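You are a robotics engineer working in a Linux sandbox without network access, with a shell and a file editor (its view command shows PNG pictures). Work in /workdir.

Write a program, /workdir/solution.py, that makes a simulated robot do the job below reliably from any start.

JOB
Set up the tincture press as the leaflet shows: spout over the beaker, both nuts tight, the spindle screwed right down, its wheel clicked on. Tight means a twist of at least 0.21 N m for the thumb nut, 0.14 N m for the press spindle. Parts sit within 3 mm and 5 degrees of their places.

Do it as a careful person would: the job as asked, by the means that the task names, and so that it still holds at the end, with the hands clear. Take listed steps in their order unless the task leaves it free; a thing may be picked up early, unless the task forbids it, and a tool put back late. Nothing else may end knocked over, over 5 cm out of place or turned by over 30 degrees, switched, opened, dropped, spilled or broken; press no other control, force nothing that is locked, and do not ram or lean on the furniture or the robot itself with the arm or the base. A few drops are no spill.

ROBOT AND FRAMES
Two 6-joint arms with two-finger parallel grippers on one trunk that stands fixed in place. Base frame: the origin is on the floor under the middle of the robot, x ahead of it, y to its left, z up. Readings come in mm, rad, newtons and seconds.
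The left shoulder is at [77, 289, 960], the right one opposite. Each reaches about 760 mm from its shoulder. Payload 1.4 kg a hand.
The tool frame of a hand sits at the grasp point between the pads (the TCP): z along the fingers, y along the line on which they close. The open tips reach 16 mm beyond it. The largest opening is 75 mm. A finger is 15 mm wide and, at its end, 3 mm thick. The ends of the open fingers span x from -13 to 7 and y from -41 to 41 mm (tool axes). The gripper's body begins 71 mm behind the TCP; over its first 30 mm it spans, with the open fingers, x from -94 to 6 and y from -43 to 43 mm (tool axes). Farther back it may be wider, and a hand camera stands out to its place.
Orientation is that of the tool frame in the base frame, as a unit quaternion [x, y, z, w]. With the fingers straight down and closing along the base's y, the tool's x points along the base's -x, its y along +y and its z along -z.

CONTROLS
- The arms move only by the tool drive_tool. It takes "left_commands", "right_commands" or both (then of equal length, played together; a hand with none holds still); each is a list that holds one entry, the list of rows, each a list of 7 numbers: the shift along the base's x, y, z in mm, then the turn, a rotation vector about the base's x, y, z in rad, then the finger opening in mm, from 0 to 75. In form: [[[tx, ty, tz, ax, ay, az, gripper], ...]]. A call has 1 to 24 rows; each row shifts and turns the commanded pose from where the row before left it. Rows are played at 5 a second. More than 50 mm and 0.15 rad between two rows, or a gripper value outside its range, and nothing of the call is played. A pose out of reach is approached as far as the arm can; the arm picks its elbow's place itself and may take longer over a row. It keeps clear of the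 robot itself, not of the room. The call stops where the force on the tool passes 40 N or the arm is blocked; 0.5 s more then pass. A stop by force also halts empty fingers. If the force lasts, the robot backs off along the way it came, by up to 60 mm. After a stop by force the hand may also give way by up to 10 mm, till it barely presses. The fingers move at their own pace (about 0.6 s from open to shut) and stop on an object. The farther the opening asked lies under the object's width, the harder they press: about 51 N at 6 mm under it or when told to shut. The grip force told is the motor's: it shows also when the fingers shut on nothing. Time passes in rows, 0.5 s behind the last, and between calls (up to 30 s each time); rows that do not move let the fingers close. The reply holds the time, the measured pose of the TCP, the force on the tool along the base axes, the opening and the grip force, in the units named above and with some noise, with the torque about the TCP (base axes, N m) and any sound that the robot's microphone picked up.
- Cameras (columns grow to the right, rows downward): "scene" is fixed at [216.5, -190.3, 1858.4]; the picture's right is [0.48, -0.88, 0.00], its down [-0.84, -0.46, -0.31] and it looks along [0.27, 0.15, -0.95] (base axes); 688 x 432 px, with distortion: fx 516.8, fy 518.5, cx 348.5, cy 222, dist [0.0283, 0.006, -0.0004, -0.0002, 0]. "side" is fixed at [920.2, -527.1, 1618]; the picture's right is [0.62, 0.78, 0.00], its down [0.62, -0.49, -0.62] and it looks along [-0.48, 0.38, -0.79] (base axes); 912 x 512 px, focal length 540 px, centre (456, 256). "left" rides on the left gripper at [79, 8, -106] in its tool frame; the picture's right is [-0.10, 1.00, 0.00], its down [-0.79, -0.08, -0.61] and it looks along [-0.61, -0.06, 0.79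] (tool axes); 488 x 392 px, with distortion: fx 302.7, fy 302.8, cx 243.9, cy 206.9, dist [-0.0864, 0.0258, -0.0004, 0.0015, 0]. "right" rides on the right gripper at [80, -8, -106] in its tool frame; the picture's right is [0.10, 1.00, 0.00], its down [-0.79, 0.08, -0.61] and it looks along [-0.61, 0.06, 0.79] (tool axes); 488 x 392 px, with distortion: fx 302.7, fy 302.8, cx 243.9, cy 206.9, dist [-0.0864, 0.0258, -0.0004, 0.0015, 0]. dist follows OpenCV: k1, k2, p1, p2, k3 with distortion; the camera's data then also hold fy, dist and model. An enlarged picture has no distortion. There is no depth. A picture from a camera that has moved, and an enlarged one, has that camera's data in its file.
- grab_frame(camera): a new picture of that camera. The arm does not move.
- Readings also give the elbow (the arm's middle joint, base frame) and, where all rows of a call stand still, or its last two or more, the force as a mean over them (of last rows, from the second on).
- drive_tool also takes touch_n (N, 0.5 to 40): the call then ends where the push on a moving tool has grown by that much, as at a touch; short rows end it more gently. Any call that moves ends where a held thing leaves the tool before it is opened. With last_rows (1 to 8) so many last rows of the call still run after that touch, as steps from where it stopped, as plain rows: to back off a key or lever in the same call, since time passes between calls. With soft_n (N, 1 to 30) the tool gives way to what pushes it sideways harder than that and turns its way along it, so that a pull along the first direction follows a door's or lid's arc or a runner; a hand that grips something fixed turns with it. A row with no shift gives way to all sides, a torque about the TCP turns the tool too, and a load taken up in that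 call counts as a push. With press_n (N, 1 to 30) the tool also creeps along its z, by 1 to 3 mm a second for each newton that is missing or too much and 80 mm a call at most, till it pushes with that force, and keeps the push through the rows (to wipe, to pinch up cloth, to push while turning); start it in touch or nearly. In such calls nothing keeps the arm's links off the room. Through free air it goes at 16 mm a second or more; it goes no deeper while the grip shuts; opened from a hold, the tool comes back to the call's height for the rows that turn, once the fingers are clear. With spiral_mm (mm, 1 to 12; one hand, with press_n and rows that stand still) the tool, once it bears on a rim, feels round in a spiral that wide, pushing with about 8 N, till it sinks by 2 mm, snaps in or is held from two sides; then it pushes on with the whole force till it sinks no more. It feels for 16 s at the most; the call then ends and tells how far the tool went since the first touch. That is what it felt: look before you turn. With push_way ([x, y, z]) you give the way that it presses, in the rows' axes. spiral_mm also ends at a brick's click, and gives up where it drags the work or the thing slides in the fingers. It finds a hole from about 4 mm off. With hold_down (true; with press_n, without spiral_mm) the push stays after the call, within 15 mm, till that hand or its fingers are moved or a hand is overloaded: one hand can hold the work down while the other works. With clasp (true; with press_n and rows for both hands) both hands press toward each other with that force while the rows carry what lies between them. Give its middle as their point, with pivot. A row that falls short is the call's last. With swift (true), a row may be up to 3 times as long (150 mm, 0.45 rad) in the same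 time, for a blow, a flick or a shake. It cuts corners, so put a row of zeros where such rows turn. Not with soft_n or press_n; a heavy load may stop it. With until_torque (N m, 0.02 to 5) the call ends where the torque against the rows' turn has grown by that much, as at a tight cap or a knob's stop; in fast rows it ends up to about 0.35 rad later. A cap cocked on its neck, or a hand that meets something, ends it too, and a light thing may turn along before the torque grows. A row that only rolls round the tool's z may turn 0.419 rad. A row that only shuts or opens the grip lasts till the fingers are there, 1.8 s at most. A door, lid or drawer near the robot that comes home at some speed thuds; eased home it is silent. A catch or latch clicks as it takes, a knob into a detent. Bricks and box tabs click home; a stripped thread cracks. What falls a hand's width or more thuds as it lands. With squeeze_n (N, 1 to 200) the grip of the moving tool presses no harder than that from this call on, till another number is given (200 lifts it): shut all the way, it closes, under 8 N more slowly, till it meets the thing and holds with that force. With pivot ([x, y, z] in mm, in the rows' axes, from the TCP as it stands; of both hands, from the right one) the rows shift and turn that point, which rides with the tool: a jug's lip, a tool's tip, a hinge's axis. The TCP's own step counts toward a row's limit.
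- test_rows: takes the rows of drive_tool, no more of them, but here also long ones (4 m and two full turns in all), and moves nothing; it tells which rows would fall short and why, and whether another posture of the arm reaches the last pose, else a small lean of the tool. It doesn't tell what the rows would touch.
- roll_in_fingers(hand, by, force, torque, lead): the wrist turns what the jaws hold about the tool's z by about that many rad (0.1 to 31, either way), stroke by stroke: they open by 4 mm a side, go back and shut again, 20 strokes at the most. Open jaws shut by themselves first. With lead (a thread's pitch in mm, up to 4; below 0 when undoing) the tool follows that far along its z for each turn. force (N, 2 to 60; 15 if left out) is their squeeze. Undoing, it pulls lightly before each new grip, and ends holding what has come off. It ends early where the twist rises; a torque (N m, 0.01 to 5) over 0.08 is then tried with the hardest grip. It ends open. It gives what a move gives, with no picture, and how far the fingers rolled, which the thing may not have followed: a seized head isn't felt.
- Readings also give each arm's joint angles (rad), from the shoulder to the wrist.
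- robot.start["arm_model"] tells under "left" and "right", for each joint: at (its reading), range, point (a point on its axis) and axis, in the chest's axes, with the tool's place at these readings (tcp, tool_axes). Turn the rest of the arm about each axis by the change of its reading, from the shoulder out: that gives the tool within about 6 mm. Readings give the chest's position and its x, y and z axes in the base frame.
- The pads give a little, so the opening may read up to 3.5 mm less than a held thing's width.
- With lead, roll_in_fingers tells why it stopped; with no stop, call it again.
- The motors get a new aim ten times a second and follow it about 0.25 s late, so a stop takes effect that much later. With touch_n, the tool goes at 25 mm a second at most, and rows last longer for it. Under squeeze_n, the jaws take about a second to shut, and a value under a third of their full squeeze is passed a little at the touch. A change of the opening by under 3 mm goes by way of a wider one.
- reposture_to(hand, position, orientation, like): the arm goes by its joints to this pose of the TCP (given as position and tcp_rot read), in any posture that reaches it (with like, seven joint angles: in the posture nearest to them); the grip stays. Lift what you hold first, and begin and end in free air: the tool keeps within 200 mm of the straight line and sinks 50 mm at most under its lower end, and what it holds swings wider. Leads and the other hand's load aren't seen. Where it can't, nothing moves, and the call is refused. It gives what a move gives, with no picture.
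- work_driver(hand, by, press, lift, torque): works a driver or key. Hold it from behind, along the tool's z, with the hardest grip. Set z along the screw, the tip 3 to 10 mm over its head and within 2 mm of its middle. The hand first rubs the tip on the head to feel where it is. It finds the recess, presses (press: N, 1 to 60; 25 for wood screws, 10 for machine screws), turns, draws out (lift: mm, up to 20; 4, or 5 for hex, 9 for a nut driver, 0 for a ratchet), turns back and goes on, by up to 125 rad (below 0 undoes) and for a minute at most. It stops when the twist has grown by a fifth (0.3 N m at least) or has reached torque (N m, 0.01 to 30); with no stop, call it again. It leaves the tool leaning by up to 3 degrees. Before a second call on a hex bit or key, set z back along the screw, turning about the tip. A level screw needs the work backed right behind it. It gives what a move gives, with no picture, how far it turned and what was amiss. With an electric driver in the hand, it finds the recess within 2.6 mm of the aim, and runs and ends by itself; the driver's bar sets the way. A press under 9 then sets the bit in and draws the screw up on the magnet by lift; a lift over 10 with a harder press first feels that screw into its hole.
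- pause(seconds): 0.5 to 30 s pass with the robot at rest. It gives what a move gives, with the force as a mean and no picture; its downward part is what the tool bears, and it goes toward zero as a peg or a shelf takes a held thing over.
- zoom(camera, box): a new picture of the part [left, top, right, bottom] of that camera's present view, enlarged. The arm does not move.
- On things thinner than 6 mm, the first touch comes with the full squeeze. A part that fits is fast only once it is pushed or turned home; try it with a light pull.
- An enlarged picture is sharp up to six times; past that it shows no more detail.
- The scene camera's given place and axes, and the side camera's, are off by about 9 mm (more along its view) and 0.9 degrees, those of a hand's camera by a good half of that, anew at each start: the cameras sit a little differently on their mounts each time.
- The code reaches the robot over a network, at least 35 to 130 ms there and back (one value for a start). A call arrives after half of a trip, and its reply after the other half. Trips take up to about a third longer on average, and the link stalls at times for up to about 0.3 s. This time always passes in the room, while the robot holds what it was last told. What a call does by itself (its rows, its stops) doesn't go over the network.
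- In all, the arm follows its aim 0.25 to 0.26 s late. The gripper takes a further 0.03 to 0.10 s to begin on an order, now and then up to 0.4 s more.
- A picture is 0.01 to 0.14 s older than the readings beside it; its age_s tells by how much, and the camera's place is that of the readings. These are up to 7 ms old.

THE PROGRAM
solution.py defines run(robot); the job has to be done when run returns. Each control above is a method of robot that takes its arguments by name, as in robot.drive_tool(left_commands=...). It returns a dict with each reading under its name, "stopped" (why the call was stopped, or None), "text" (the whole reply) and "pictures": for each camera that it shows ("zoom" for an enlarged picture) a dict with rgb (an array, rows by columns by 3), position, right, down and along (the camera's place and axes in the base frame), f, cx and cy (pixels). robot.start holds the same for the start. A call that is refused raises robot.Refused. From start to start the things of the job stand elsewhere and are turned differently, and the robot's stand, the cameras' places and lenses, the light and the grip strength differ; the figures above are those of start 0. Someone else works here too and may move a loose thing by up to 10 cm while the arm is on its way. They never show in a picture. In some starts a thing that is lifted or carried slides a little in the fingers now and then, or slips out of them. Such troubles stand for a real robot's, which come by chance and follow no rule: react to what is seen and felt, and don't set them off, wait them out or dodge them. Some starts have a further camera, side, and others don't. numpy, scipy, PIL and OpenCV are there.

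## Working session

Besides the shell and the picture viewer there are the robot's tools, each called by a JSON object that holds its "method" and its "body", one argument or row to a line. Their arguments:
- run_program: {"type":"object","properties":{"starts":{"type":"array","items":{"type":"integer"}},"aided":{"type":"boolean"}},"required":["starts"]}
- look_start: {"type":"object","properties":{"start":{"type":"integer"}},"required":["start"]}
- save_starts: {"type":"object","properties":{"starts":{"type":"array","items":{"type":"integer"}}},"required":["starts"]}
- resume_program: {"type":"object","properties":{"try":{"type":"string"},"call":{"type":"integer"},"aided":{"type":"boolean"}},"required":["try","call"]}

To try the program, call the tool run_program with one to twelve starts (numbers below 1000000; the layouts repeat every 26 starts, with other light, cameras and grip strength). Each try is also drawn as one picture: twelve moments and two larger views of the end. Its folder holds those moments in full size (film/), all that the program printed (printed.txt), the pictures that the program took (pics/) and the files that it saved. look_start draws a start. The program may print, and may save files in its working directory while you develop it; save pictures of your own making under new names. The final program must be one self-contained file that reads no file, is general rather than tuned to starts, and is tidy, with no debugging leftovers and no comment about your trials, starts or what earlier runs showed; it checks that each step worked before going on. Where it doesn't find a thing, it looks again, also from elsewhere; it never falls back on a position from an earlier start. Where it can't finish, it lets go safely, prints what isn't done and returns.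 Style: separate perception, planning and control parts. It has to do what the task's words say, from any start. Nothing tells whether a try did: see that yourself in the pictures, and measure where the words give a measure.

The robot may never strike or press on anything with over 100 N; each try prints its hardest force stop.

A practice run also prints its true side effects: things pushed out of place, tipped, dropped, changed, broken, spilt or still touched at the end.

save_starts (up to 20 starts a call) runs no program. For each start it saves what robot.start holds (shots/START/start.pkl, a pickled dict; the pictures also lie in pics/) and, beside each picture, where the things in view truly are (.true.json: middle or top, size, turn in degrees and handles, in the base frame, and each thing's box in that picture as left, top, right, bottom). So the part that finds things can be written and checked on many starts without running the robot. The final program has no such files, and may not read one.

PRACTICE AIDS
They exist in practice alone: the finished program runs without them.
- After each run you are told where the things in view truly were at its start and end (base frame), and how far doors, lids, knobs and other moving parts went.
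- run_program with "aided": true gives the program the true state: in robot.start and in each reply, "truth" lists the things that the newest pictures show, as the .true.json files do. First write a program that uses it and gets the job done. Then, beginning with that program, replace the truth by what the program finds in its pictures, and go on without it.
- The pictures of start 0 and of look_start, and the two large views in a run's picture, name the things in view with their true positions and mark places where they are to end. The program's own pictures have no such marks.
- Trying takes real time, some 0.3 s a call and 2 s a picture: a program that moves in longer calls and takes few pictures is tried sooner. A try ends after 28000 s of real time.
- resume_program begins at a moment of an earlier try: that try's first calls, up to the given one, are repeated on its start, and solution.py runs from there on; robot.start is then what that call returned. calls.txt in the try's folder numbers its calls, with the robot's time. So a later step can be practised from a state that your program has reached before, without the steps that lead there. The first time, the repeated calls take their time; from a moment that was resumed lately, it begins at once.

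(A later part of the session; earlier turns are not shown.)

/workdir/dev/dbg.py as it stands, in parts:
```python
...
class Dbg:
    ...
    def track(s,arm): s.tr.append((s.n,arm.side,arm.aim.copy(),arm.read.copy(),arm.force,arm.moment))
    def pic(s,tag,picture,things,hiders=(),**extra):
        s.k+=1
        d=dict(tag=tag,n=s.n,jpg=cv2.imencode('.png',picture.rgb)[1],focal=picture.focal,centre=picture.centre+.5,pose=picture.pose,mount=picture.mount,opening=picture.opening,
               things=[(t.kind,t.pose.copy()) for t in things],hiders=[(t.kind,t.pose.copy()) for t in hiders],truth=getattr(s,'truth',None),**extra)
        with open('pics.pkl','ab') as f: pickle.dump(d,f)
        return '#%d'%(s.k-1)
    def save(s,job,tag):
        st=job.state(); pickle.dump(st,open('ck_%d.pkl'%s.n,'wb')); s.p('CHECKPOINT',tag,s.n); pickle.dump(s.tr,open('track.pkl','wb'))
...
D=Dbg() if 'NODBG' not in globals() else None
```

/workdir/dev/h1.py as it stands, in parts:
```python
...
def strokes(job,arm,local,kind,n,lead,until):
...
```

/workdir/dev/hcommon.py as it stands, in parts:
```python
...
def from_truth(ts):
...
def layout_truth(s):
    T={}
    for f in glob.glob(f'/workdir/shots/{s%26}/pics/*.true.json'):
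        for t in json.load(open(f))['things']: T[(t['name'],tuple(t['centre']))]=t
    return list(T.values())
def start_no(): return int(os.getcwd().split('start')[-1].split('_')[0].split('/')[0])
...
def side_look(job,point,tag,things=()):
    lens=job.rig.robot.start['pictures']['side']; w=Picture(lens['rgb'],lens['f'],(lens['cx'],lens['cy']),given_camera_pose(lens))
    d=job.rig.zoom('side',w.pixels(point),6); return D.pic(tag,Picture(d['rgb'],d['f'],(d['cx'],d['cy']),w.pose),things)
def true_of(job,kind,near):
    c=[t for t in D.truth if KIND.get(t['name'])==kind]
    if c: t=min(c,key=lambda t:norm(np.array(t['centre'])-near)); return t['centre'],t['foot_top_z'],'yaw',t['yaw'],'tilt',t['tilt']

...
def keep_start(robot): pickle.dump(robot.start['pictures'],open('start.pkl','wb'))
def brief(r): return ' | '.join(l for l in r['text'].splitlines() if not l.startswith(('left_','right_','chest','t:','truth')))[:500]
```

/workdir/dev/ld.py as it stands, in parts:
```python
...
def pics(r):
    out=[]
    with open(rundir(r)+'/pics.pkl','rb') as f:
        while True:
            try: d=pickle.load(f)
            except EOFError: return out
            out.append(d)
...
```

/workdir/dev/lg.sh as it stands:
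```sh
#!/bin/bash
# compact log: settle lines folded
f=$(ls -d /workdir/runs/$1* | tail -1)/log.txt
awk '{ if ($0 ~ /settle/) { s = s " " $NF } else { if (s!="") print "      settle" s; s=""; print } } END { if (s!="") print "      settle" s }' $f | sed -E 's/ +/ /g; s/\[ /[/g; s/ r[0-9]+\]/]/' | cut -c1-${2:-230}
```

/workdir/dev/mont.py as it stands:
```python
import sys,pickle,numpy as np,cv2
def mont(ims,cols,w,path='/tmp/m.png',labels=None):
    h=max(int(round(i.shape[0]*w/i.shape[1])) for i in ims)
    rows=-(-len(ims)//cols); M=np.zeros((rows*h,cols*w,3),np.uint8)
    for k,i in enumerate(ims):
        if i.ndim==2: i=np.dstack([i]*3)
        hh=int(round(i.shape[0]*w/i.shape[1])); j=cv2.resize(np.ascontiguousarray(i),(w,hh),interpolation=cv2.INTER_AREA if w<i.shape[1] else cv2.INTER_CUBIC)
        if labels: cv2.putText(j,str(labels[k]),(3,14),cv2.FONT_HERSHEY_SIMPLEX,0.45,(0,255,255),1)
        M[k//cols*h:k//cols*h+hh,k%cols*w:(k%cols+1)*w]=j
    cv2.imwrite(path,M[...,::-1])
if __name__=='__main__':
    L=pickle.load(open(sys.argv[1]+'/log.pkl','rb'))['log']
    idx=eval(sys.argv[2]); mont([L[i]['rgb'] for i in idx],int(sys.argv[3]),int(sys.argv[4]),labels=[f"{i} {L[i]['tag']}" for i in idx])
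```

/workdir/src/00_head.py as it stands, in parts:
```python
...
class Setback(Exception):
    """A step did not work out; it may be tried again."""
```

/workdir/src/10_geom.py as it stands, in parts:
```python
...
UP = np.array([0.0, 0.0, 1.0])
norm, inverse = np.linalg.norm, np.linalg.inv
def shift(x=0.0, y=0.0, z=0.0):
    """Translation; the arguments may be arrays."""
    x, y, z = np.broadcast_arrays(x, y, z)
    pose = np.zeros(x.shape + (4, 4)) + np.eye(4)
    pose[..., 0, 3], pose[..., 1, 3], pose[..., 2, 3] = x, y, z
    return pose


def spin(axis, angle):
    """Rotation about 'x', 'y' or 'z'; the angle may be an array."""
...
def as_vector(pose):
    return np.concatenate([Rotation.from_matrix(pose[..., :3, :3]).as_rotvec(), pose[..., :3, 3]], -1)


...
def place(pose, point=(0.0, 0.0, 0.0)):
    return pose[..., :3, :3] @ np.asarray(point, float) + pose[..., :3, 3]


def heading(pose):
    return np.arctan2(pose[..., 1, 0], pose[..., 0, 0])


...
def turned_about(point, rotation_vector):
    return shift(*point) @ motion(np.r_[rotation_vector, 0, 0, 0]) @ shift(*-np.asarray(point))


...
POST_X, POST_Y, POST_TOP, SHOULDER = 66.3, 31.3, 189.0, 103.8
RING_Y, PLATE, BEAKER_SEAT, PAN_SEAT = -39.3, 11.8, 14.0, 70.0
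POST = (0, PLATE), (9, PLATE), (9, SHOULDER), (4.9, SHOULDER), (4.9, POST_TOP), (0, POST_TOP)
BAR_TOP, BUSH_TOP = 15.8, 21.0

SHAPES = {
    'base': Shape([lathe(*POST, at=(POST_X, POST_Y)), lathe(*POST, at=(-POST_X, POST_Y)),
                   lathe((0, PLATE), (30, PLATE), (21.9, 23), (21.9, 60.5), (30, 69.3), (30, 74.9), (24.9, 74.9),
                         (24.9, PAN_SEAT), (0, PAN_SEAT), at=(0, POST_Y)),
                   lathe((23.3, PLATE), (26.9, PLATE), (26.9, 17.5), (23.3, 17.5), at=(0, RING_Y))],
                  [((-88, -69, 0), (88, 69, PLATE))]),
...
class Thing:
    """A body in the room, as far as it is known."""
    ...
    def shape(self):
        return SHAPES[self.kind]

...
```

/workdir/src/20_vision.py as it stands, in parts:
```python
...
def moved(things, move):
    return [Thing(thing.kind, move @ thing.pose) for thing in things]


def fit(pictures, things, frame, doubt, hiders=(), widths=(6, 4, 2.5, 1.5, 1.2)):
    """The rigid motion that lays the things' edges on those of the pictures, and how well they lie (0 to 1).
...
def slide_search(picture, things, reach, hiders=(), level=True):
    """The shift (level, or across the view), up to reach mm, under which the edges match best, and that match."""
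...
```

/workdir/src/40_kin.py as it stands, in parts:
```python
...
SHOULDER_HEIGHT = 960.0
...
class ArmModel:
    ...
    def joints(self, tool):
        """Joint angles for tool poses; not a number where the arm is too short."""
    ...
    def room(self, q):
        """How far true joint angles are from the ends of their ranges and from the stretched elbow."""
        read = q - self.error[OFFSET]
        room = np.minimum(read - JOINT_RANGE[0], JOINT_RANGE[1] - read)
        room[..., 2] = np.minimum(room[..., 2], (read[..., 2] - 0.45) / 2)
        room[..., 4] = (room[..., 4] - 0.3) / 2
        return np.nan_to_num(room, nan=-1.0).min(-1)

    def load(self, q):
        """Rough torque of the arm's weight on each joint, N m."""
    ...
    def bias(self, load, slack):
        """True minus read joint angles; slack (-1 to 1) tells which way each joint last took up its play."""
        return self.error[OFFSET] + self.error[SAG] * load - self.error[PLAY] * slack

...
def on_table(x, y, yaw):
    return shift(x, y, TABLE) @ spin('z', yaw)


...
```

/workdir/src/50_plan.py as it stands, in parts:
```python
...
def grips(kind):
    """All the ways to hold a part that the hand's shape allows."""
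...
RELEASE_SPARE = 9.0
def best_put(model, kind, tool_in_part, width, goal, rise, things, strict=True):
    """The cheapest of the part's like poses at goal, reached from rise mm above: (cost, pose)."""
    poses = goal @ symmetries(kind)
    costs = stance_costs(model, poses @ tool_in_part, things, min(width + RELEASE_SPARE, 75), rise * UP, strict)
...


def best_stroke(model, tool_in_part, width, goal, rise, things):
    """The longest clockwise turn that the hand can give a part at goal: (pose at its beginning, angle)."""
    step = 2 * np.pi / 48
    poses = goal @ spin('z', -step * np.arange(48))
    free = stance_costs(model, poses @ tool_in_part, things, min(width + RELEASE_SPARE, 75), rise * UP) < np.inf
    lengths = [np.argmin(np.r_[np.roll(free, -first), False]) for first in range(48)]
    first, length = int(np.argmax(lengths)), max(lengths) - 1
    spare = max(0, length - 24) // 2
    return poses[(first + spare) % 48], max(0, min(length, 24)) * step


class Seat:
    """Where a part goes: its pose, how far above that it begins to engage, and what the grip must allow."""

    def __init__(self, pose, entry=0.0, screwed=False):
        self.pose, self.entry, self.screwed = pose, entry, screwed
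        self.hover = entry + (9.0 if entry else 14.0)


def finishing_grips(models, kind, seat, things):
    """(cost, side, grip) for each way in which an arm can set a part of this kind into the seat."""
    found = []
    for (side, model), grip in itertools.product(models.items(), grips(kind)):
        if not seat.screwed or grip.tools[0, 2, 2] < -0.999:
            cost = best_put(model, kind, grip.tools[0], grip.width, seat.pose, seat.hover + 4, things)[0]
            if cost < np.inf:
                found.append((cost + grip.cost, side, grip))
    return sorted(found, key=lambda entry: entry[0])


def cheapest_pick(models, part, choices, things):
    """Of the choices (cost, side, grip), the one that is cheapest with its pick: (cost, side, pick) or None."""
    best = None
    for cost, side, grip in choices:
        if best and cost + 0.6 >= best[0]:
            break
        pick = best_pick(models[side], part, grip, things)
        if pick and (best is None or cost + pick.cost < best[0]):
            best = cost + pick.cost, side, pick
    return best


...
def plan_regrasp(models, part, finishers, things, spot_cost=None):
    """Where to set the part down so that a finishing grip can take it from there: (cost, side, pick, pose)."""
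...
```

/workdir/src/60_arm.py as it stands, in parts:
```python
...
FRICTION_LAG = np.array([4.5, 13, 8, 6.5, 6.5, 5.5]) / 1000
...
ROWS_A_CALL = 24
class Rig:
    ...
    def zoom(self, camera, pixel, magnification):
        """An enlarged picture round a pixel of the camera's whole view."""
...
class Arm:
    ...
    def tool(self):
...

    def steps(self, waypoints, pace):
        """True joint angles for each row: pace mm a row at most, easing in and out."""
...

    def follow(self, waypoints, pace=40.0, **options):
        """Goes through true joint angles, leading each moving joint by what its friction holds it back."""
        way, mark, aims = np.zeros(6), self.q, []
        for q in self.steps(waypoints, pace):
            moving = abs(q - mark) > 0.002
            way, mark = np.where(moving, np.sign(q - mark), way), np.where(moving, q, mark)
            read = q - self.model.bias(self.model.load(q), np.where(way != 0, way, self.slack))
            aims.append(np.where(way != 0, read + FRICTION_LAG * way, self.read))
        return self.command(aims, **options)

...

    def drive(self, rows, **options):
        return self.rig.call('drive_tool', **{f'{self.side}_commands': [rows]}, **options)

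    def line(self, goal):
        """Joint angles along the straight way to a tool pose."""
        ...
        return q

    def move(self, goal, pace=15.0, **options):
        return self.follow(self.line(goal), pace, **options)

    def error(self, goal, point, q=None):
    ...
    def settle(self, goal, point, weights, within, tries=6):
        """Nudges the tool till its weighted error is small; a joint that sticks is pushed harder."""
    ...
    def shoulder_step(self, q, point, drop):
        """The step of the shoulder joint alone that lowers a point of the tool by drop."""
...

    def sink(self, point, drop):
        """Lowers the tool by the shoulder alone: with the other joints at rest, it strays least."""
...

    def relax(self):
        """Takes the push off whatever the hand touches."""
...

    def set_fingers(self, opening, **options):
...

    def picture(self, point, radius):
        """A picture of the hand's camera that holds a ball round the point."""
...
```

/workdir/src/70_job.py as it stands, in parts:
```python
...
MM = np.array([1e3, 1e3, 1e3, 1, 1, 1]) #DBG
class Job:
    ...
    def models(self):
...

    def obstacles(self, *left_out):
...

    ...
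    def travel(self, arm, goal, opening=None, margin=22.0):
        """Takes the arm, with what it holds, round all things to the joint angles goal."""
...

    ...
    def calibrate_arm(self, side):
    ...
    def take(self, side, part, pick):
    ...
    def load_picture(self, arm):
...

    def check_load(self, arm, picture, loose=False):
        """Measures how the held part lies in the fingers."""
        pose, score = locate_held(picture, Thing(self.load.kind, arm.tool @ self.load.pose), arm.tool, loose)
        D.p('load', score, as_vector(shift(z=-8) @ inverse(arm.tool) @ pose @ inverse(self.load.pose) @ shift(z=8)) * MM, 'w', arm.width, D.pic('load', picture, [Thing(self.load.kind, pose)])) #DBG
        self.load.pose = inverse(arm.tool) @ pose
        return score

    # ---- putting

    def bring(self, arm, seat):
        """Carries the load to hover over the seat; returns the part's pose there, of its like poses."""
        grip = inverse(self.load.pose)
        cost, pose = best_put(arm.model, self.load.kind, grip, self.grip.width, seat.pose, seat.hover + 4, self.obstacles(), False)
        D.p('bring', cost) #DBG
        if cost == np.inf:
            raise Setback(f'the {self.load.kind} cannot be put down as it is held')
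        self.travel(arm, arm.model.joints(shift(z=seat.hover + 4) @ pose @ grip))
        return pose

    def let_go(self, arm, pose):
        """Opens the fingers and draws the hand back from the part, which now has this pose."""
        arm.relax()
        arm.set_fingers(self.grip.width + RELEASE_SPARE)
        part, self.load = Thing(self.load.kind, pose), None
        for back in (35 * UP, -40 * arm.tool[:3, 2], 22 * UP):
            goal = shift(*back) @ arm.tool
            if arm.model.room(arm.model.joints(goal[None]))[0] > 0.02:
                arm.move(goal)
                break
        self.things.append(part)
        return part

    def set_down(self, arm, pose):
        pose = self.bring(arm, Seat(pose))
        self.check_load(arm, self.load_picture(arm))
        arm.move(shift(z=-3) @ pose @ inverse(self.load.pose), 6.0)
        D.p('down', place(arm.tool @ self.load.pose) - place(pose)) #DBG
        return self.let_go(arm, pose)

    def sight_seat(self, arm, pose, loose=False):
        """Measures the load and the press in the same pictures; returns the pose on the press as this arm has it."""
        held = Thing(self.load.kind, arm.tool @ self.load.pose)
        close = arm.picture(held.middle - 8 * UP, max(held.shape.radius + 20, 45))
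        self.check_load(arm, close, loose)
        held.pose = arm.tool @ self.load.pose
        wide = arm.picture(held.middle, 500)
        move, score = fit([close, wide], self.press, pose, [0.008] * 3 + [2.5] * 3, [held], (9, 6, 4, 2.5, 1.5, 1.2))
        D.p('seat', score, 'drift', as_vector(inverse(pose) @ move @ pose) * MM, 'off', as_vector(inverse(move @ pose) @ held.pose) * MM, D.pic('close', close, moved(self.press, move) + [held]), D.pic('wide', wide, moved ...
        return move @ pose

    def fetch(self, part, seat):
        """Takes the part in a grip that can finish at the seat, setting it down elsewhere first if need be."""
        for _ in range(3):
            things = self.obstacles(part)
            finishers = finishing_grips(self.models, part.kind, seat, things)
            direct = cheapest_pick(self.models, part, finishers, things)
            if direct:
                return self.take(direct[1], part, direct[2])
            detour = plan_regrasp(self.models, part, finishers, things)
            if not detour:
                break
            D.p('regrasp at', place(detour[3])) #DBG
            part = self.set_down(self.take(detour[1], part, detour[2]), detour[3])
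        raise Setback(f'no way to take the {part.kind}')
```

```bash
cd /workdir && dev/lg.sh 021_start1 300 | grep -v "bring"
```

```text
[233 t0] take nut right cost 3.34 tilt 0.00 open 47.60 back [0. 0. 45.]
[235 t381] inspect nut 0.55 shift [5.7 0.2 0.5] at [261.2 -221.2 748.5] lean 1.65 #0
[237 t384] load 0.55 [-1.8 21.2 0.2 0.5 -0. -0.2] w 47.90 #1
 settle 1.10 0.86
[239 t386] width 28.10 29.60
[241 t387] load 0.54 [5.3 -22.5 -0.1 -1.5 0.2 1. ] w 28.10 #2
[241 t387] stroke 3.14
[243 t393] load 0.56 [1.4 -0.5 0. -0. -0. 0.1] w 28.10 #3
[244 t393] seat 0.42 drift [-2. 0.6 0.3 0.5 1.3 0.3] off [-3.6 7.8 1.8 -0.9 -1.8 21.4] #4 #5
 settle 1.96 1.23 0.59
[247 t397] hover [-7.3 -12. -2.9 0.4 0.1 14.1]
[248 t399] sunk [0.3 1.7 -3.5 0.3 1.4 6.5] [0.1 -0.1 1.3]
[249 t399] load 0.58 [-2.4 -36.8 -0.1 -0.2 0. 0.4] w 28.10 #6
[250 t399] seat 0.40 drift [6.4 0.2 -3.5 -0.3 -1. -0.2] off [28.1 -5. 0.3 1.2 4.5 6.6] #7 #8
[250 t399] TRUE ([352.0, -19.0, 935.0], [927.0, 943.0], 'yaw', 66.0, 'tilt', 0)
[250 t399] CHECKPOINT screw 250
[252 t410] stroke 0 True [1.7 -29.6 -3141.3 -0.6 -4.8 5.9] [6.6 4.8 3.8] Mz 0.080 lag6 9.2 28.10 right joints allow a turn about the tool's z of: [0.698, -3.491]
[256 t418] seen 0.43 [-3.2 -12.3 0.4 0.8 -3.4 6.7] top 5.12 TRUE ([352.0, -19.0, 934.0], [926.0, 942.0], 'yaw', -113.0, 'tilt', 0)
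[260 t428] stroke 1 True [27.1 -2.3 -2500. 2.4 0.3 16.4] [3.1 2.7 3.3] Mz 0.060 lag6 704.4 28.40 right hand out of reach, approached as far as the arm can: row 1 (row 1: joint 6 at its end (1 is at the shoulder); short by 1.0 mm and 0.122 rad) | right joints allow a turn about the tool's z of: [0.0,
[265 t439] seen 0.55 [10.3 -19.8 -0.8 2.6 0.4 6.5] top 4.12 TRUE ([352.0, -19.0, 934.0], [926.0, 942.0], 'yaw', -139.0, 'tilt', 0)
[269 t450] stroke 2 True [9.9 9.6 -2507. -3.5 -3.7 13. ] [4.1 1.3 3.1] Mz 0.090 lag6 712.5 29.20 right joints allow a turn about the tool's z of: [0.0, -4.189]
[274 t461] seen 0.54 [26.6 -28.5 -1.9 3. 0.8 5.4] top 3.12 TRUE ([352.0, -19.0, 933.0], [925.0, 941.0], 'yaw', 48.0, 'tilt', 0)
[278 t474] stroke 3 True [8.3 12.4 -2508.9 -1.6 -2. 12.5] [2.8 -0.1 1.9] Mz 0.110 lag6 704.4 28.30 right joints allow a turn about the tool's z of: [0.0, -4.189]
[283 t485] seen 0.54 [25.9 -35. -2.3 3.1 0.9 4.1] top 2.12 TRUE ([352.0, -19.0, 933.0], [925.0, 941.0], 'yaw', -118.0, 'tilt', 0)
[287 t497] stroke 4 True [5.3 14.6 -2502.2 -2.6 -2.8 12.4] [4.6 1.6 3. ] Mz 0.060 lag6 714.4 28.20 right joints allow a turn about the tool's z of: [0.0, -4.189]
[292 t508] seen 0.54 [16.3 -28.2 -1.9 2.7 0.7 3.7] top 1.12 TRUE ([352.0, -19.0, 932.0], [924.0, 940.0], 'yaw', 71.0, 'tilt', 0)
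[296 t521] stroke 5 True [8.2 8.3 -2509.5 -2. -2.6 12.4] [4.8 2.9 3.9] Mz 0.110 lag6 704.4 28.80 right joints allow a turn about the tool's z of: [0.0, -4.189]
[301 t532] seen 0.54 [16.4 -26.1 0.9 2.7 0.6 3.3] top 0.12 TRUE ([352.0, -19.0, 931.0], [923.0, 939.0], 'yaw', -82.0, 'tilt', 0)
[305 t544] stroke 6 True [6.3 14. -2504.6 -2.4 -2.7 10.9] [0.8 -1. 1.5] Mz 0.070 lag6 711.4 28.40 right joints allow a turn about the tool's z of: [0.0, -4.189]
[310 t555] seen 0.51 [24.4 -29.3 0.8 3. 0.6 2.1] top -0.88 TRUE ([352.0, -19.0, 931.0], [923.0, 939.0], 'yaw', 105.0, 'tilt', 0)
[314 t567] stroke 7 True [3.2 13.1 -2507. -2.1 -2.7 10.4] [4.4 0. 2.8] Mz 0.110 lag6 707.5 29.00 right joints allow a turn about the tool's z of: [0.0, -4.189]
[319 t578] seen 0.55 [18.3 -28.7 1.2 2.7 0.8 1.7] top -1.88 TRUE ([352.0, -19.0, 930.0], [922.0, 938.0], 'yaw', -65.0, 'tilt', 0)
[323 t590] stroke 8 True [3.3 17.6 -2510.1 -2.3 -2.6 9.3] [4.7 2. 2.8] Mz 0.100 lag6 705.5 28.40 right joints allow a turn about the tool's z of: [0.0, -4.189]
[328 t601] seen 0.53 [20.4 -24.8 0.3 2.4 -0. 1.1] top -2.88 TRUE ([352.0, -19.0, 929.0], [921.0, 937.0], 'yaw', 129.0, 'tilt', 0)
[332 t612] stroke 9 True [0.7 16.1 -2505.5 -2.9 -3.2 9.9] [0.5 -1.3 2. ] Mz 0.060 lag6 711.5 28.60 right joints allow a turn about the tool's z of: [0.0, -4.189]
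[337 t624] seen 0.52 [23.2 -28. 1. 2.8 0.5 0.1] top -3.88 TRUE ([352.0, -19.0, 928.0], [920.0, 936.0], 'yaw', -45.0, 'tilt', 0)
[341 t635] stroke 10 True [-1.2 18.2 -2512.2 -3.2 -3.5 9.5] [4. 1.3 2.9] Mz 0.070 lag6 705.4 28.70 right joints allow a turn about the tool's z of: [0.0, -4.189]
[346 t646] seen 0.54 [21.3 -20.4 1.9 2.4 0.5 -0.5] top -4.88 TRUE ([352.0, -19.0, 928.0], [920.0, 936.0], 'yaw', 144.0, 'tilt', 0)
[350 t658] stroke 11 True [-4.9 25.9 -2509.8 -2.8 -3.1 7.8] [2.1 -0.2 4.1] Mz 0.040 lag6 707.5 28.20 right joints allow a turn about the tool's z of: [0.0, -4.189]
[355 t669] seen 0.52 [19.7 -23.1 1.8 2.9 0.1 -1.2] top -5.88 TRUE ([352.0, -19.0, 927.0], [919.0, 935.0], 'yaw', -24.0, 'tilt', 0)
[359 t681] stroke 12 True [1.8 24.5 -2506.1 -2.3 -2.8 9.2] [3.7 0.9 2.8] Mz 0.120 lag6 711.4 28.30 right joints allow a turn about the tool's z of: [0.0, -4.189]
[364 t692] seen 0.54 [20.3 -18.2 2.1 2.7 0.4 -1.6] top -6.88 TRUE ([352.0, -19.0, 926.0], [918.0, 934.0], 'yaw', 160.0, 'tilt', 0)
[368 t703] STOP drive_tool stopped in row 4 (right hand): the held thing left the tool; the commanded pose is now the measured one
[368 t703] stroke 13 False [-58.1 -2.9 -1861.7 -7.5 -19.8 9.3] [-7.6 -4.9 -1.7] Mz 0.010 lag6 0.0 2.40 right joints allow a turn about the tool's z of: [0.524, -3.491] | stopped in row 4 (right hand): the held thing left the tool; the commanded pose is now the measured one
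[368 t703] CHECKPOINT stopped 368
[369 t704] creep 1370.04 8.94 Mz 0.030 right joints allow a turn about the tool's z of: [0.524, -3.491]
[370 t705] creep 1378.95 12.03 Mz 0.060 right joints allow a turn about the tool's z of: [0.524, -3.491]
[371 t706] creep 1395.88 7.10 Mz -0.030 right joints allow a turn about the tool's z of: [0.524, -3.665]
[372 t707] creep 1406.87 8.11 Mz 0.030 right joints allow a turn about the tool's z of: [0.524, -3.665]
[373 t708] creep 1420.93 6.05 Mz 0.040 right joints allow a turn about the tool's z of: [0.524, -3.665]
[374 t709] creep 1432.94 6.04 Mz 0.030 right joints allow a turn about the tool's z of: [0.524, -3.665]
[375 t710] creep 1442.90 8.08 Mz 0.040 right joints allow a turn about the tool's z of: [0.524, -3.665]
[376 t711] creep 1456.83 6.15 Mz 0.050 right joints allow a turn about the tool's z of: [0.524, -3.665]
[377 t712] creep 1463.82 11.16 Mz 0.000 right joints allow a turn about the tool's z of: [0.524, -3.665]
[378 t713] creep 1478.02 8.96 Mz 0.020 right joints allow a turn about the tool's z of: [0.524, -3.665]
[379 t714] creep 1492.04 6.94 Mz 0.050 right joints allow a turn about the tool's z of: [0.524, -3.665]
[380 t715] creep 1496.98 14.00 Mz 0.050 right joints allow a turn about the tool's z of: [0.524, -3.665]
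[381 t716] creep 1509.98 13.00 Mz 0.020 right joints allow a turn about the tool's z of: [0.524, -3.665]
[382 t717] creep 1523.96 11.02 Mz 0.060 right joints allow a turn about the tool's z of: [0.349, -3.665]
```

```bash
cd /workdir && ls runs/021_start1/film; python3 dev/ld.py 021_start1 "[0,2,4,5,7,10]" 3 400; python3 - <<'E'
exec(open('/workdir/dev/ld.py').read().split("if __name__")[0])
for d in pics('021_start1')[:6]: print(d['n'],[(t['centre']) for t in d['truth'] if 'bar' in t['name']])
E
```

```text
00_353s.png
01_372s.png
02_393s.png
03_440s.png
04_469s.png
05_497s.png
06_528s.png
07_557s.png
08_587s.png
09_654s.png
10_689s.png
11_717s.png
235 [[344.0, 49.0, 939.0]]
237 [[344.0, 49.0, 939.0]]
241 [[344.0, 49.0, 939.0]]
243 [[338.0, 66.0, 930.0]]
244 [[317.0, 67.0, 903.0]]
244 [[317.0, 67.0, 903.0]]
```

View /tmp/m.png

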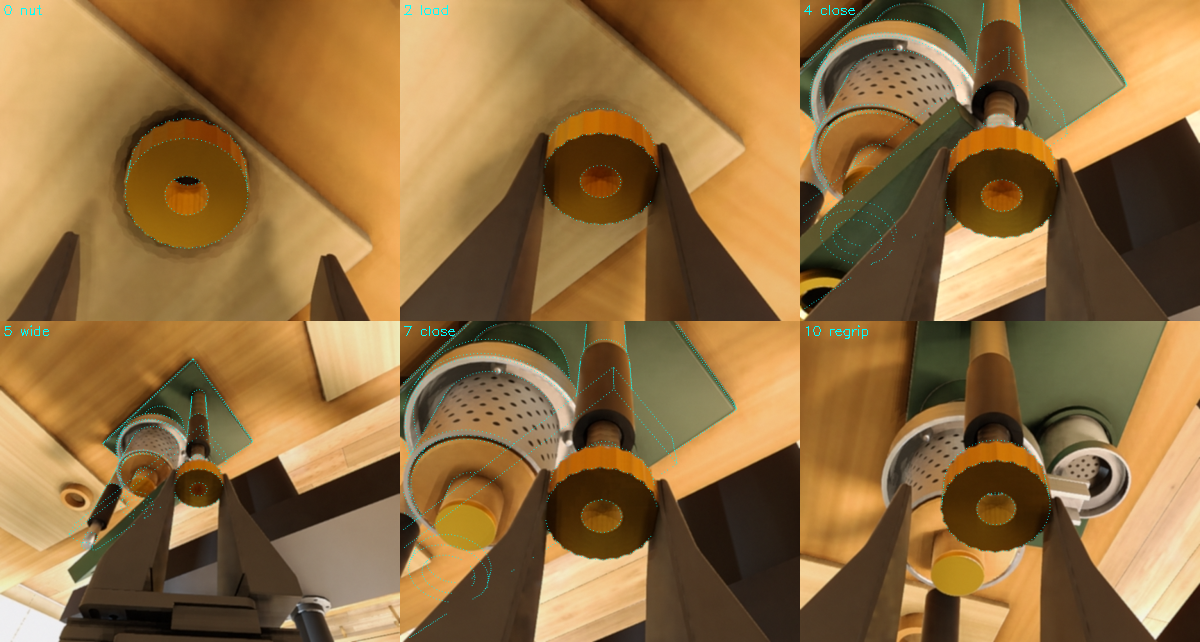

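```bash
cd /workdir
python3 - <<'E'
p='/workdir/src/60_arm.py'; s=open(p).read()
a=s.index("    def follow("); b=s.index("    def drive(")
s=s[:a]+'''    def follow(self, waypoints, pace=40.0):
        self.run(self.steps(waypoints, pace))

    def run(self, postures, **options):
        """Goes through true joint angles, a row for each, leading each moving joint by what friction holds it back."""
        way, mark, aims = np.zeros(6), self.q, []
        for q in postures:
            moving = abs(q - mark) > 0.002
            way, mark = np.where(moving, np.sign(q - mark), way), np.where(moving, q, mark)
            read = q - self.model.bias(self.model.load(q), np.where(way != 0, way, self.slack))
            aims.append(np.where(way != 0, read + FRICTION_LAG * way, self.read))
        return self.command(aims, **options)

    def command(self, aims, **options):
        """Sends the motors' aims. Returns False if a torque that was asked for ended the motion early."""
        if not np.isfinite(aims).all():
            raise Setback(f'the {self.side} arm does not reach')
        tools = self.nominal.tool(np.array([self.aim, *aims]))
        turns = Rotation.from_matrix(tools[1:, :3, :3] @ np.swapaxes(tools[:-1, :3, :3], 1, 2)).as_rotvec()
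        rows = np.c_[np.diff(tools[:, :3, 3], axis=0), turns, np.full(len(turns), self.opening)]
        sizes = np.maximum(norm(rows[:, :3], axis=1) / 49.9, norm(turns, axis=1) / 0.1499)
        parts = np.ceil(sizes / (3 if options.get('swift') else 1) + 1e-9).astype(int)
        rows[:, :6] /= parts[:, None]
        rows = np.repeat(rows, parts, axis=0)
        for part in np.array_split(rows, np.ceil(len(rows) / ROWS_A_CALL)):
            reply = self.drive(part.tolist(), **options)
            trouble = reply['stopped'] or ('a pose was out of reach' if 'out of reach' in reply['text'] else None)
            if trouble:
                self.aim = self.read.copy()
                if 'until_torque' in options and 'torque' in trouble:
                    return False
                raise Setback(f'the {self.side} arm was stopped: {trouble}')
        self.aim = np.array(aims[-1])
        D.track(self) #DBG
        return True

'''+s[b:]
s=s.replace('''    def move(self, goal, pace=15.0, **options):
        return self.follow(self.line(goal), pace, **options)
''','''    def move(self, goal, pace=15.0):
        self.follow(self.line(goal), pace)

    def wiggle(self, goal, middle, radius, twist):
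        """Circles sideways round a pose and twists about the vertical through middle, to help a part in."""
        beat = np.arange(1, ROWS_A_CALL + 1)
        size, angle = np.sin(np.pi * beat / ROWS_A_CALL) ** 2 ** -0.5, beat * 2 * np.pi / 7
        twists = shift(*middle) @ spin('z', twist * size * np.sin(beat * 2 * np.pi / 5)) @ shift(*-middle)
        self.run(self.model.joints(shift(radius * size * np.cos(angle), radius * size * np.sin(angle)) @ twists @ goal))

    def press(self, force):
        """Pushes straight down with a force; returns the reply's text."""
        reply = self.drive([[0.0] * 6 + [self.opening]] * 16, press_n=force, push_way=[0, 0, -1])
        self.aim = self.read.copy()
        return reply['text']
''').replace("np.sin(np.pi * beat / ROWS_A_CALL) ** 2 ** -0.5","abs(np.sin(np.pi * beat / ROWS_A_CALL)) ** 0.7")
open(p,'w').write(s)

p='/workdir/src/50_plan.py'; s=open(p).read()
a=s.index("class Seat:"); b=s.index("def finishing_grips")
s=s[:a]+'''class Step:
    """One part's place on the base, and how it gets there.

    entry: how far above its seat the part meets what it goes into; release: how far above its seat
    it is let go; torque: what makes it tight, if it is screwed.
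    """

    def __init__(self, name, kind, seat, entry, release=0.0, torque=0.0):
        self.name, self.kind, self.seat = name, kind, shift(*seat)
        self.entry, self.release, self.torque = entry, release, torque


STEPS = [Step('beaker in its ring', 'beaker', (0, RING_Y, BEAKER_SEAT), 3.5),
         Step('strainer on the beaker', 'strainer', (0, RING_Y, 41.4), 14.6),
         Step('pan on the pedestal', 'pan', (0, POST_Y, PAN_SEAT), 5),
         Step('basket in the pan', 'basket', (0, POST_Y, 80), 10),
         Step('pouch in the basket', 'pouch', (0, POST_Y, 80), 56, release=29),
         Step('ram on the pouch', 'ram', (0, POST_Y, 124), 12),
         Step('first sleeve on its post', 'sleeve', (POST_X, POST_Y, SHOULDER), POST_TOP - SHOULDER),
         Step('second sleeve on its post', 'sleeve', (-POST_X, POST_Y, SHOULDER), POST_TOP - SHOULDER),
         Step('bar on the posts', 'bar', (0, POST_Y, BAR_SEAT), POST_TOP - BAR_SEAT),
         Step('first nut tight', 'nut', (POST_X, POST_Y, BAR_SEAT + BAR_TOP), 11.4, torque=0.21),
         Step('second nut tight', 'nut', (-POST_X, POST_Y, BAR_SEAT + BAR_TOP), 11.4, torque=0.21),
         Step('spindle screwed down', 'spindle', (0, POST_Y, 158), 24.8, torque=0.14),
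         Step('wheel clicked on', 'wheel', (0, POST_Y, 214.8), 10.2)]
HOVER = 12.0


def put_at(model, step, base, tool_in_part, width, things, strict=True):
    """How the hand can do a step with this hold on the part: (cost, pose of the seated part, stroke's angle)."""
    goal, rise = shift(z=step.release) @ base @ step.seat, step.entry - step.release + HOVER
    if step.torque:
        pose, stroke = best_stroke(model, tool_in_part, width, goal, rise, things)
        return (20 / stroke if stroke > (1.2 if strict else 0.8) else np.inf), pose, stroke
    cost, pose = best_put(model, step.kind, tool_in_part, width, goal, rise, things, strict)
    return cost, shift(z=-step.release) @ pose, 0.0


'''+s[b:]
a=s.index("def finishing_grips"); b=s.index("def cheapest_pick")
s=s[:a]+'''def finishing_grips(models, step, base, things):
    """(cost, side, grip) for each way in which an arm can do a step."""
    found = []
    for (side, model), grip in itertools.product(models.items(), grips(step.kind)):
        if not step.torque or grip.tools[0, 2, 2] < -0.999:
            cost = put_at(model, step, base, grip.tools[0], grip.width, things)[0]
            if cost < np.inf:
                found.append((cost + grip.cost, side, grip))
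    return sorted(found, key=lambda entry: entry[0])


'''+s[b:]
s=s.replace("min(length, 24)) * step","min(length, 24)) * step")
open(p,'w').write(s)
p='/workdir/src/10_geom.py'; s=open(p).read()
s=s.replace("BAR_TOP, BUSH_TOP = 15.8, 21.0","BAR_SEAT, BAR_TOP, BUSH_TOP = 161.8, 15.8, 21.0")
open(p,'w').write(s)

p='/workdir/src/70_job.py'; s=open(p).read()
a=s.index("    # ---- putting")
s=s[:a]+'''    # ---- putting

    def let_go(self, arm, pose):
        """Opens the fingers and draws the hand back from the part, which now has this pose."""
        arm.relax()
        arm.set_fingers(self.grip.width + RELEASE_SPARE)
        part, self.load = Thing(self.load.kind, pose), None
        self.things.append(part)
        for back in (35 * UP, -40 * arm.tool[:3, 2], 22 * UP):
            goal = shift(*back) @ arm.tool
            if arm.model.room(arm.model.joints(goal[None]))[0] > 0.02:
                arm.move(goal)
                break
        return part

    def set_down(self, arm, pose):
        grip = inverse(self.load.pose)
        cost, pose = best_put(arm.model, self.load.kind, grip, self.grip.width, pose, 18, self.obstacles(), False)
        if cost == np.inf:
            raise Setback(f'the {self.load.kind} cannot be put down as it is held')
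        self.travel(arm, arm.model.joints(shift(z=18) @ pose @ grip))
        self.check_load(arm, self.load_picture(arm))
        arm.move(shift(z=-3) @ pose @ inverse(self.load.pose), 6.0)
        D.p('down', place(arm.tool @ self.load.pose) - place(pose)) #DBG
        return self.let_go(arm, pose)

    def sight_press(self, arm, pictures, pose, hiders):
        """Where a pose on the press lies for this arm, going by its pictures (the last one a wide one)."""
        move = slide_search(pictures[-1], self.press, 12, hiders, level=False)[0]
        more, score = fit(pictures, moved(self.press, move), pose, [0.008] * 3 + [2.5] * 3, hiders)
        D.p('press', score, 'drift', as_vector(inverse(pose) @ more @ move @ pose) * MM, [D.pic('press', p, moved(self.press, more @ move) + hiders) for p in pictures]) #DBG
        if score < 0.28:
            raise Setback('the press is not as expected')
        return more @ move @ pose

    def sight_seat(self, arm, pose, loose=False):
        """Measures the load and the press in the same pictures; returns the pose on the press as this arm has it."""
        held = Thing(self.load.kind, arm.tool @ self.load.pose)
        close = arm.picture(held.middle - 8 * UP, max(held.shape.radius + 20, 45))
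        self.check_load(arm, close, loose)
        held.pose = arm.tool @ self.load.pose
        return self.sight_press(arm, [close, arm.picture(held.middle, 500)], pose, [held])

    def offset(self, arm, seat):
        """Turn and shift of the load from its seat."""
        return as_vector(inverse(seat) @ arm.tool @ self.load.pose)

    def enter(self, arm, step, seat, aside):
        """Lines the load up just over where it engages, aside mm off along the view, and lowers it."""
        foot, view = place(self.load.pose), (arm.tool @ arm.model.mount)[:3, 2] * [1, 1, 0]
        goal = shift(*(step.entry * UP + aside * view / (norm(view) + 0.05))) @ seat @ inverse(self.load.pose)
        q = arm.model.joints(goal)
        high = abs(place(goal, foot)[2] - SHOULDER_HEIGHT) < 110
        hover = arm.model.tool(q - arm.shoulder_step(q, foot, 4)) if high else shift(z=4) @ goal
        arm.move(hover, 6.0)
        arm.settle(hover, foot, np.array([25, 25, 80 if step.kind in ('bar', 'pan') else 5, 1, 1, 0.4]), 0.6)
        D.p('hover', self.offset(arm, seat) * MM) #DBG
        if high:
            arm.sink(foot, self.offset(arm, seat)[5] - step.entry + 6)
        else:
            arm.move(shift(z=-6) @ goal, 6.0)
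        D.p('entered', self.offset(arm, seat) * MM) #DBG

    def lower(self, arm, seat, height, wiggles):
        """Brings the load down to a height over its seat, wiggling it where it catches; tells whether it got there."""
        for attempt in range(wiggles + 1):
            arm.move(shift(z=max(height - 3, self.offset(arm, seat)[5] - 100)) @ seat @ inverse(self.load.pose), 7.0)
            reached = self.offset(arm, seat)[5]
            D.p('lowered', self.offset(arm, seat) * MM, arm.force) #DBG
            if reached < height + 2.2:
                return True
            if attempt < wiggles:
                goal = shift(z=max(reached - 7, height - 4)) @ seat @ inverse(self.load.pose)
                arm.wiggle(goal, place(seat), 2.0 + attempt, 0.015 * (not self.load.shape.symmetric))
                D.p('wiggled', self.offset(arm, seat) * MM) #DBG
        return False

    def insert(self, arm, step, pose):
        """Puts the load into its seat, or onto its thread; returns the seat as this arm has it."""
        seat = self.sight_seat(arm, pose)
        for attempt, aside in enumerate((0, 0, 0.9, -0.9, 1.8, -1.8)):
            self.enter(arm, step, seat, aside)
            height = step.entry - 2 if step.torque else step.release
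            if not step.torque and (self.offset(arm, seat)[5] < step.entry - 2 or attempt):
                if self.offset(arm, seat)[5] < step.entry - 2 or self.lower(arm, seat, max(step.entry - 5, 0), 1):
                    self.lower(arm, seat, height, 3)
            seat = self.sight_seat(arm, pose, loose=True)
            off = self.offset(arm, seat)
            D.p('inserted', off * MM) #DBG
            if sits(step, off - [0, 0, 0, 0, 0, height]):
                return seat
            arm.move(shift(z=step.entry + HOVER - off[5]) @ arm.tool, 8.0)
            seat = self.sight_seat(arm, pose, loose=True)
        raise Setback(f'the {step.kind} does not go in')

    def screw(self, arm, step, seat, stroke):
        """Turns the part down in strokes till it is tight; returns its height over the supposed seat."""
        angles = np.linspace(0, stroke, 1 + int(np.ceil(stroke / 0.143)))
        hold, height = inverse(self.load.pose), self.offset(arm, seat)[5]
        yaw = spin('z', heading(hold @ inverse(self.grip.tools[0])))
        for _ in range(60):
            tools = seat @ shift(z=height - 1 - PITCH * angles[1:] / (2 * np.pi)) @ spin('z', -angles[1:]) @ hold
            free = arm.run(arm.model.joints(tools), until_torque=0.22)
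            D.p('stroke', free, as_vector(inverse(tools[-1]) @ arm.tool) * MM, arm.force, 'Mz %.3f' % arm.moment[2], 'lag6 %.1f' % ((arm.aim - arm.read)[5] * 1e3), arm.width) #DBG
            if not free:
                D.creep(self, arm, seat, step) #DBG
                return height
            arm.set_fingers(self.grip.width + 16)
            hold, height = yaw @ self.grip.tools[0], height - PITCH * stroke / (2 * np.pi)
            back = np.linspace(stroke, 0, 1 + int(np.ceil(stroke / 0.4)))
            tools = seat @ shift(z=height) @ spin('z', -np.r_[back, 0]) @ hold
            arm.run(arm.model.joints(tools), swift=True)
            self.load.pose = inverse(arm.tool) @ seat @ shift(z=height)
            self.check_load(arm, self.load_picture(arm))
            off = self.offset(arm, seat)
            D.p('  seen', off * MM, 'height', height, 'TRUE', true_of(self, step.kind, place(seat))) #DBG
            seat, height = seat @ shift(*off[3:5] / 3), (height + off[5]) / 2
            arm.settle(seat @ shift(z=height) @ hold, (0, 0, 10), np.array([15, 15, 2, 0.7, 0.7, 0.7]), 1.2, 2)
            arm.set_fingers(0, squeeze_n=30)
        raise Setback(f'the {step.kind} does not get tight')

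    def fetch(self, part, step):
        """Takes the part in a grip that can do the step, setting it down elsewhere first if need be."""
        for _ in range(3):
            things = self.obstacles(part)
            finishers = finishing_grips(self.models, step, self.base.pose, things)
            direct = cheapest_pick(self.models, part, finishers, things)
            if direct:
                return self.take(direct[1], part, direct[2])
            detour = plan_regrasp(self.models, part, finishers, things)
            if not detour:
                break
            D.p('regrasp at', place(detour[3])) #DBG
            part = self.set_down(self.take(detour[1], part, detour[2]), detour[3])
        raise Setback(f'no way to take the {part.kind}')

    def do(self, step):
        part = next(thing for thing in self.things if thing.kind == step.kind and thing not in self.press)
        arm = self.fetch(part, step)
        hold = inverse(self.load.pose)
        cost, pose, stroke = put_at(arm.model, step, self.base.pose, hold, self.grip.width, self.obstacles(), False)
        D.p('bring', cost, stroke) #DBG
        if cost == np.inf:
            raise Setback(f'the {step.kind} cannot be put on as it is held')
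        self.travel(arm, arm.model.joints(shift(z=step.entry + HOVER) @ pose @ hold))
        if step.kind == 'wheel': D.wheel(self, arm, step, pose) #DBG
        seat = self.insert(arm, step, pose)
        if step.torque:
            pose = shift(z=self.screw(arm, step, seat, stroke)) @ pose
        self.press.append(self.let_go(arm, pose))


PITCH = 1.5


def sits(step, off):
    """Whether a part with this turn and shift from its place is in it."""
    turn = norm(off[:2]) if SHAPES[step.kind].symmetric else norm(off[:3])
    slack = 2.0 if step.kind == 'pouch' else 1.0
    return turn < 0.07 * slack and norm(off[3:5]) < 2.3 * slack and off[5] < 2.0 * slack


'''
open(p,'w').write(s)
E
cat > dev/h5.py <<'E'
def creep(job,arm,seat,step):
    D.p(brief(D.last)); D.save(job,'stopped'); t0=arm.tool; n=(24 if start_no()>50 else 8) if step.name.startswith('second') else 8
    for k in range(1,n+1):
        arm.run(arm.model.joints(np.array([turned_about(place(seat),-UP*.02*k)@t0]*2)))
        D.p('creep',k*20,'turned %.0f'%(-as_vector(arm.tool@inverse(t0))[2]*1e3),'lag6 %.0f'%((arm.aim-arm.read)[5]*1e3),'Mz %.2f'%arm.moment[2],arm.force,[l for l in D.last['text'].splitlines() if 'sound' in l or 'heard' in l])
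        if n==8 and abs(arm.moment[2])>.4: break
    side_look(job,place(seat),'tight'); D.p('TRUE',true_of(job,step.kind,place(seat)))
def wheel(job,arm,step,pose):
    sp=job.press[-1]; pose=shift(z=place(sp.pose)[2]+56.8-place(pose)[2])@pose; D.save(job,'wheel')
    seat=job.sight_seat(arm,pose); side_look(job,place(seat),'wheel'); job.enter(arm,step,seat,0); side_look(job,place(seat),'wheel'); D.p('TRUE',true_of(job,'wheel',place(seat)))
    job.lower(arm,seat,0,1); side_look(job,place(seat),'wheel'); D.p('TRUE',true_of(job,'wheel',place(seat)))
    for f in (6,12,20,28):
        arm.press(f); D.p('press',f,job.offset(arm,seat)*MM,arm.force,brief(D.last)); side_look(job,place(seat),'wheel'); D.p('TRUE',true_of(job,'wheel',place(seat)),true_of(job,'spindle',place(seat)))
    arm.move(shift(z=14)@arm.tool); D.p('pull',job.offset(arm,seat)*MM,arm.force,brief(D.last)); job.let_go(arm,pose); side_look(job,place(seat),'wheel'); raise Setback('end')
D.creep,D.wheel=creep,wheel
def run(robot):
  try:
    keep_start(robot); job=Job(robot); job.things=from_truth(layout_truth(start_no())); job.base=[t for t in job.things if t.kind=='base'][0]; job.press=[job.base]
    job.things.append(Thing('leaflet',on_table(721,-8,np.radians(-87))))
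    job.stands.append((*place(job.base.pose)[:2], heading(job.base.pose))); b0=job.base.pose.copy()
    for s in ('right','left'): job.calibrate_arm(s)
    for t in job.things[:]:
        if t is not job.base: t.pose=job.base.pose@inverse(b0)@t.pose
    for step in STEPS:
        job.do(step); part=job.press[-1]; side_look(job,part.middle,'set '+step.kind); D.p('TRUE',true_of(job,step.kind,part.middle),'want',part.middle); D.save(job,step.kind)
  except Exception: D.p(traceback.format_exc())
  print(D.n,D.t,time.time()-D.t0,D.tc)
E
python3 - <<'E'
p='/workdir/dev/hcommon.py'; s=open(p).read()
s=s.replace("'chest','t:','truth'))","'chest','t:','truth','left joints allow','right joints allow'))")
s=s.replace("    lens=job.rig.robot.start['pictures']['side'];","    cam='side' if 'side' in job.rig.robot.start['pictures'] else 'scene'; lens=job.rig.robot.start['pictures'][cam];").replace("job.rig.zoom('side',","job.rig.zoom(cam,")
open(p,'w').write(s)
E
python3 dev/build.py dev/hcommon.py dev/h5.py
```

```text
1603 lines
```

{"method": "run_program", "body": {
  "starts": [27,53],
  "aided": true
}}

```text
start 27: the program ran to its end; ended at 197 s after 111 calls; force stops 0; side effects: none; picture: runs/022_start27/film.png
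truly, at the start (base frame, mm): press base middle [314.0, 43.0, 834.0], turned -83.0 degrees; porcelain beaker middle [360.0, 198.0, 769.0], turned -25.0 degrees; little strainer middle [293.0, -99.0, 751.0], turned -165.0 degrees; drip pan middle [497.0, 83.0, 751.0], turned -68.0 degrees; punched basket middle [300.0, 411.0, 776.0], turned -38.0 degrees; herb pouch middle [661.0, 271.0, 762.0], turned 147.0 degrees; wooden ram middle [440.0, 228.0, 765.0], turned -147.0 degrees; spacer sleeve middle [525.0, -300.0, 777.0], turned 72.0 degrees; spacer sleeve middle [454.0, -437.0, 769.0], turned 147.0 degrees; cross bar middle [468.0, -112.0, 750.0], turned -2.0 degrees; thumb nut middle [266.0, -217.0, 756.0], turned -41.0 degrees; thumb nut middle [368.0, -283.0, 756.0], turned 99.0 degrees; press spindle middle [547.0, -416.0, 781.0], turned 165.0 degrees; hand wheel middle [257.0, -351.0, 760.0], turned -80.0 degrees; basket parts board middle [421.0, 321.0, 752.0], turned -90.0 degrees; screw parts board middle [411.0, -290.0, 756.0], turned -91.0 degrees
truly, at the end (base frame, mm): press base middle [314.0, 43.0, 834.0], turned -83.0 degrees; porcelain beaker middle [276.0, 38.0, 775.0], turned -128.0 degrees; little strainer middle [275.0, 37.0, 793.0], turned -158.0 degrees; drip pan middle [332.0, 44.0, 822.0], turned -83.0 degrees; punched basket middle [344.0, 337.0, 776.0], turned -32.0 degrees; herb pouch middle [661.0, 271.0, 762.0], turned 147.0 degrees; wooden ram middle [440.0, 228.0, 765.0], turned -147.0 degrees; spacer sleeve middle [525.0, -300.0, 777.0], turned 72.0 degrees; spacer sleeve middle [454.0, -437.0, 769.0], turned 147.0 degrees; cross bar middle [468.0, -112.0, 750.0], turned -2.0 degrees; thumb nut middle [266.0, -217.0,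 756.0], turned -41.0 degrees; thumb nut middle [368.0, -283.0, 756.0], turned 99.0 degrees; press spindle middle [547.0, -416.0, 781.0], turned 165.0 degrees; hand wheel middle [257.0, -351.0, 760.0], turned -80.0 degrees; basket parts board middle [421.0, 321.0, 752.0], turned -90.0 degrees
111 196.8 303.7515947818756 {'drive_tool': 68, 'zoom': 43}

start 53: the program ran to its end; ended at 344 s after 232 calls; force stops 0; side effects: press pouch is still touched; picture: runs/022_start53/film.png
truly, at the start (base frame, mm): press base middle [314.0, 43.0, 834.0], turned -83.0 degrees; porcelain beaker middle [360.0, 198.0, 769.0], turned -25.0 degrees; little strainer middle [293.0, -99.0, 751.0], turned -165.0 degrees; drip pan middle [497.0, 83.0, 751.0], turned -68.0 degrees; punched basket middle [300.0, 411.0, 776.0], turned -38.0 degrees; herb pouch middle [661.0, 271.0, 762.0], turned 147.0 degrees; wooden ram middle [440.0, 228.0, 765.0], turned -147.0 degrees; spacer sleeve middle [525.0, -300.0, 777.0], turned 72.0 degrees; spacer sleeve middle [454.0, -437.0, 769.0], turned 147.0 degrees; cross bar middle [468.0, -112.0, 750.0], turned -2.0 degrees; thumb nut middle [266.0, -217.0, 756.0], turned -41.0 degrees; thumb nut middle [368.0, -283.0, 756.0], turned 99.0 degrees; press spindle middle [547.0, -416.0, 781.0], turned 165.0 degrees; hand wheel middle [257.0, -351.0, 760.0], turned -80.0 degrees; screw parts board middle [411.0, -290.0, 756.0], turned -91.0 degrees; basket parts board middle [421.0, 321.0, 752.0], turned -90.0 degrees
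truly, at the end (base frame, mm): press base middle [314.0, 43.0, 834.0], turned -83.0 degrees; porcelain beaker middle [276.0, 39.0, 775.0], turned -127.0 degrees; little strainer middle [274.0, 38.0, 793.0], turned -159.0 degrees; drip pan middle [333.0, 46.0, 822.0], turned -82.0 degrees; punched basket middle [345.0, 48.0, 848.0], turned -142.0 degrees; herb pouch middle [346.0, 48.0, 915.0], turned 111.0 degrees; wooden ram middle [440.0, 228.0, 765.0], turned -147.0 degrees; spacer sleeve middle [525.0, -300.0, 777.0], turned 72.0 degrees; spacer sleeve middle [454.0, -437.0, 769.0], turned 147.0 degrees; cross bar middle [468.0, -112.0, 750.0], turned -2.0 degrees; thumb nut middle [266.0, -217.0, 756.0], turned -41.0 degrees; thumb nut middle [368.0, -283.0, 756.0], turned 99.0 degrees; press spindle middle [547.0, -416.0, 781.0], turned 165.0 degrees; hand wheel middle [257.0, -351.0, 760.0], turned -80.0 degrees; basket parts board middle [421.0, 321.0, 752.0], turned -90.0 degrees; tincture press leaflet middle [721.0, -8.0, 873.0], turned -87.0 degrees
232 343.0 567.8934850692749 {'drive_tool': 152, 'zoom': 80}
```

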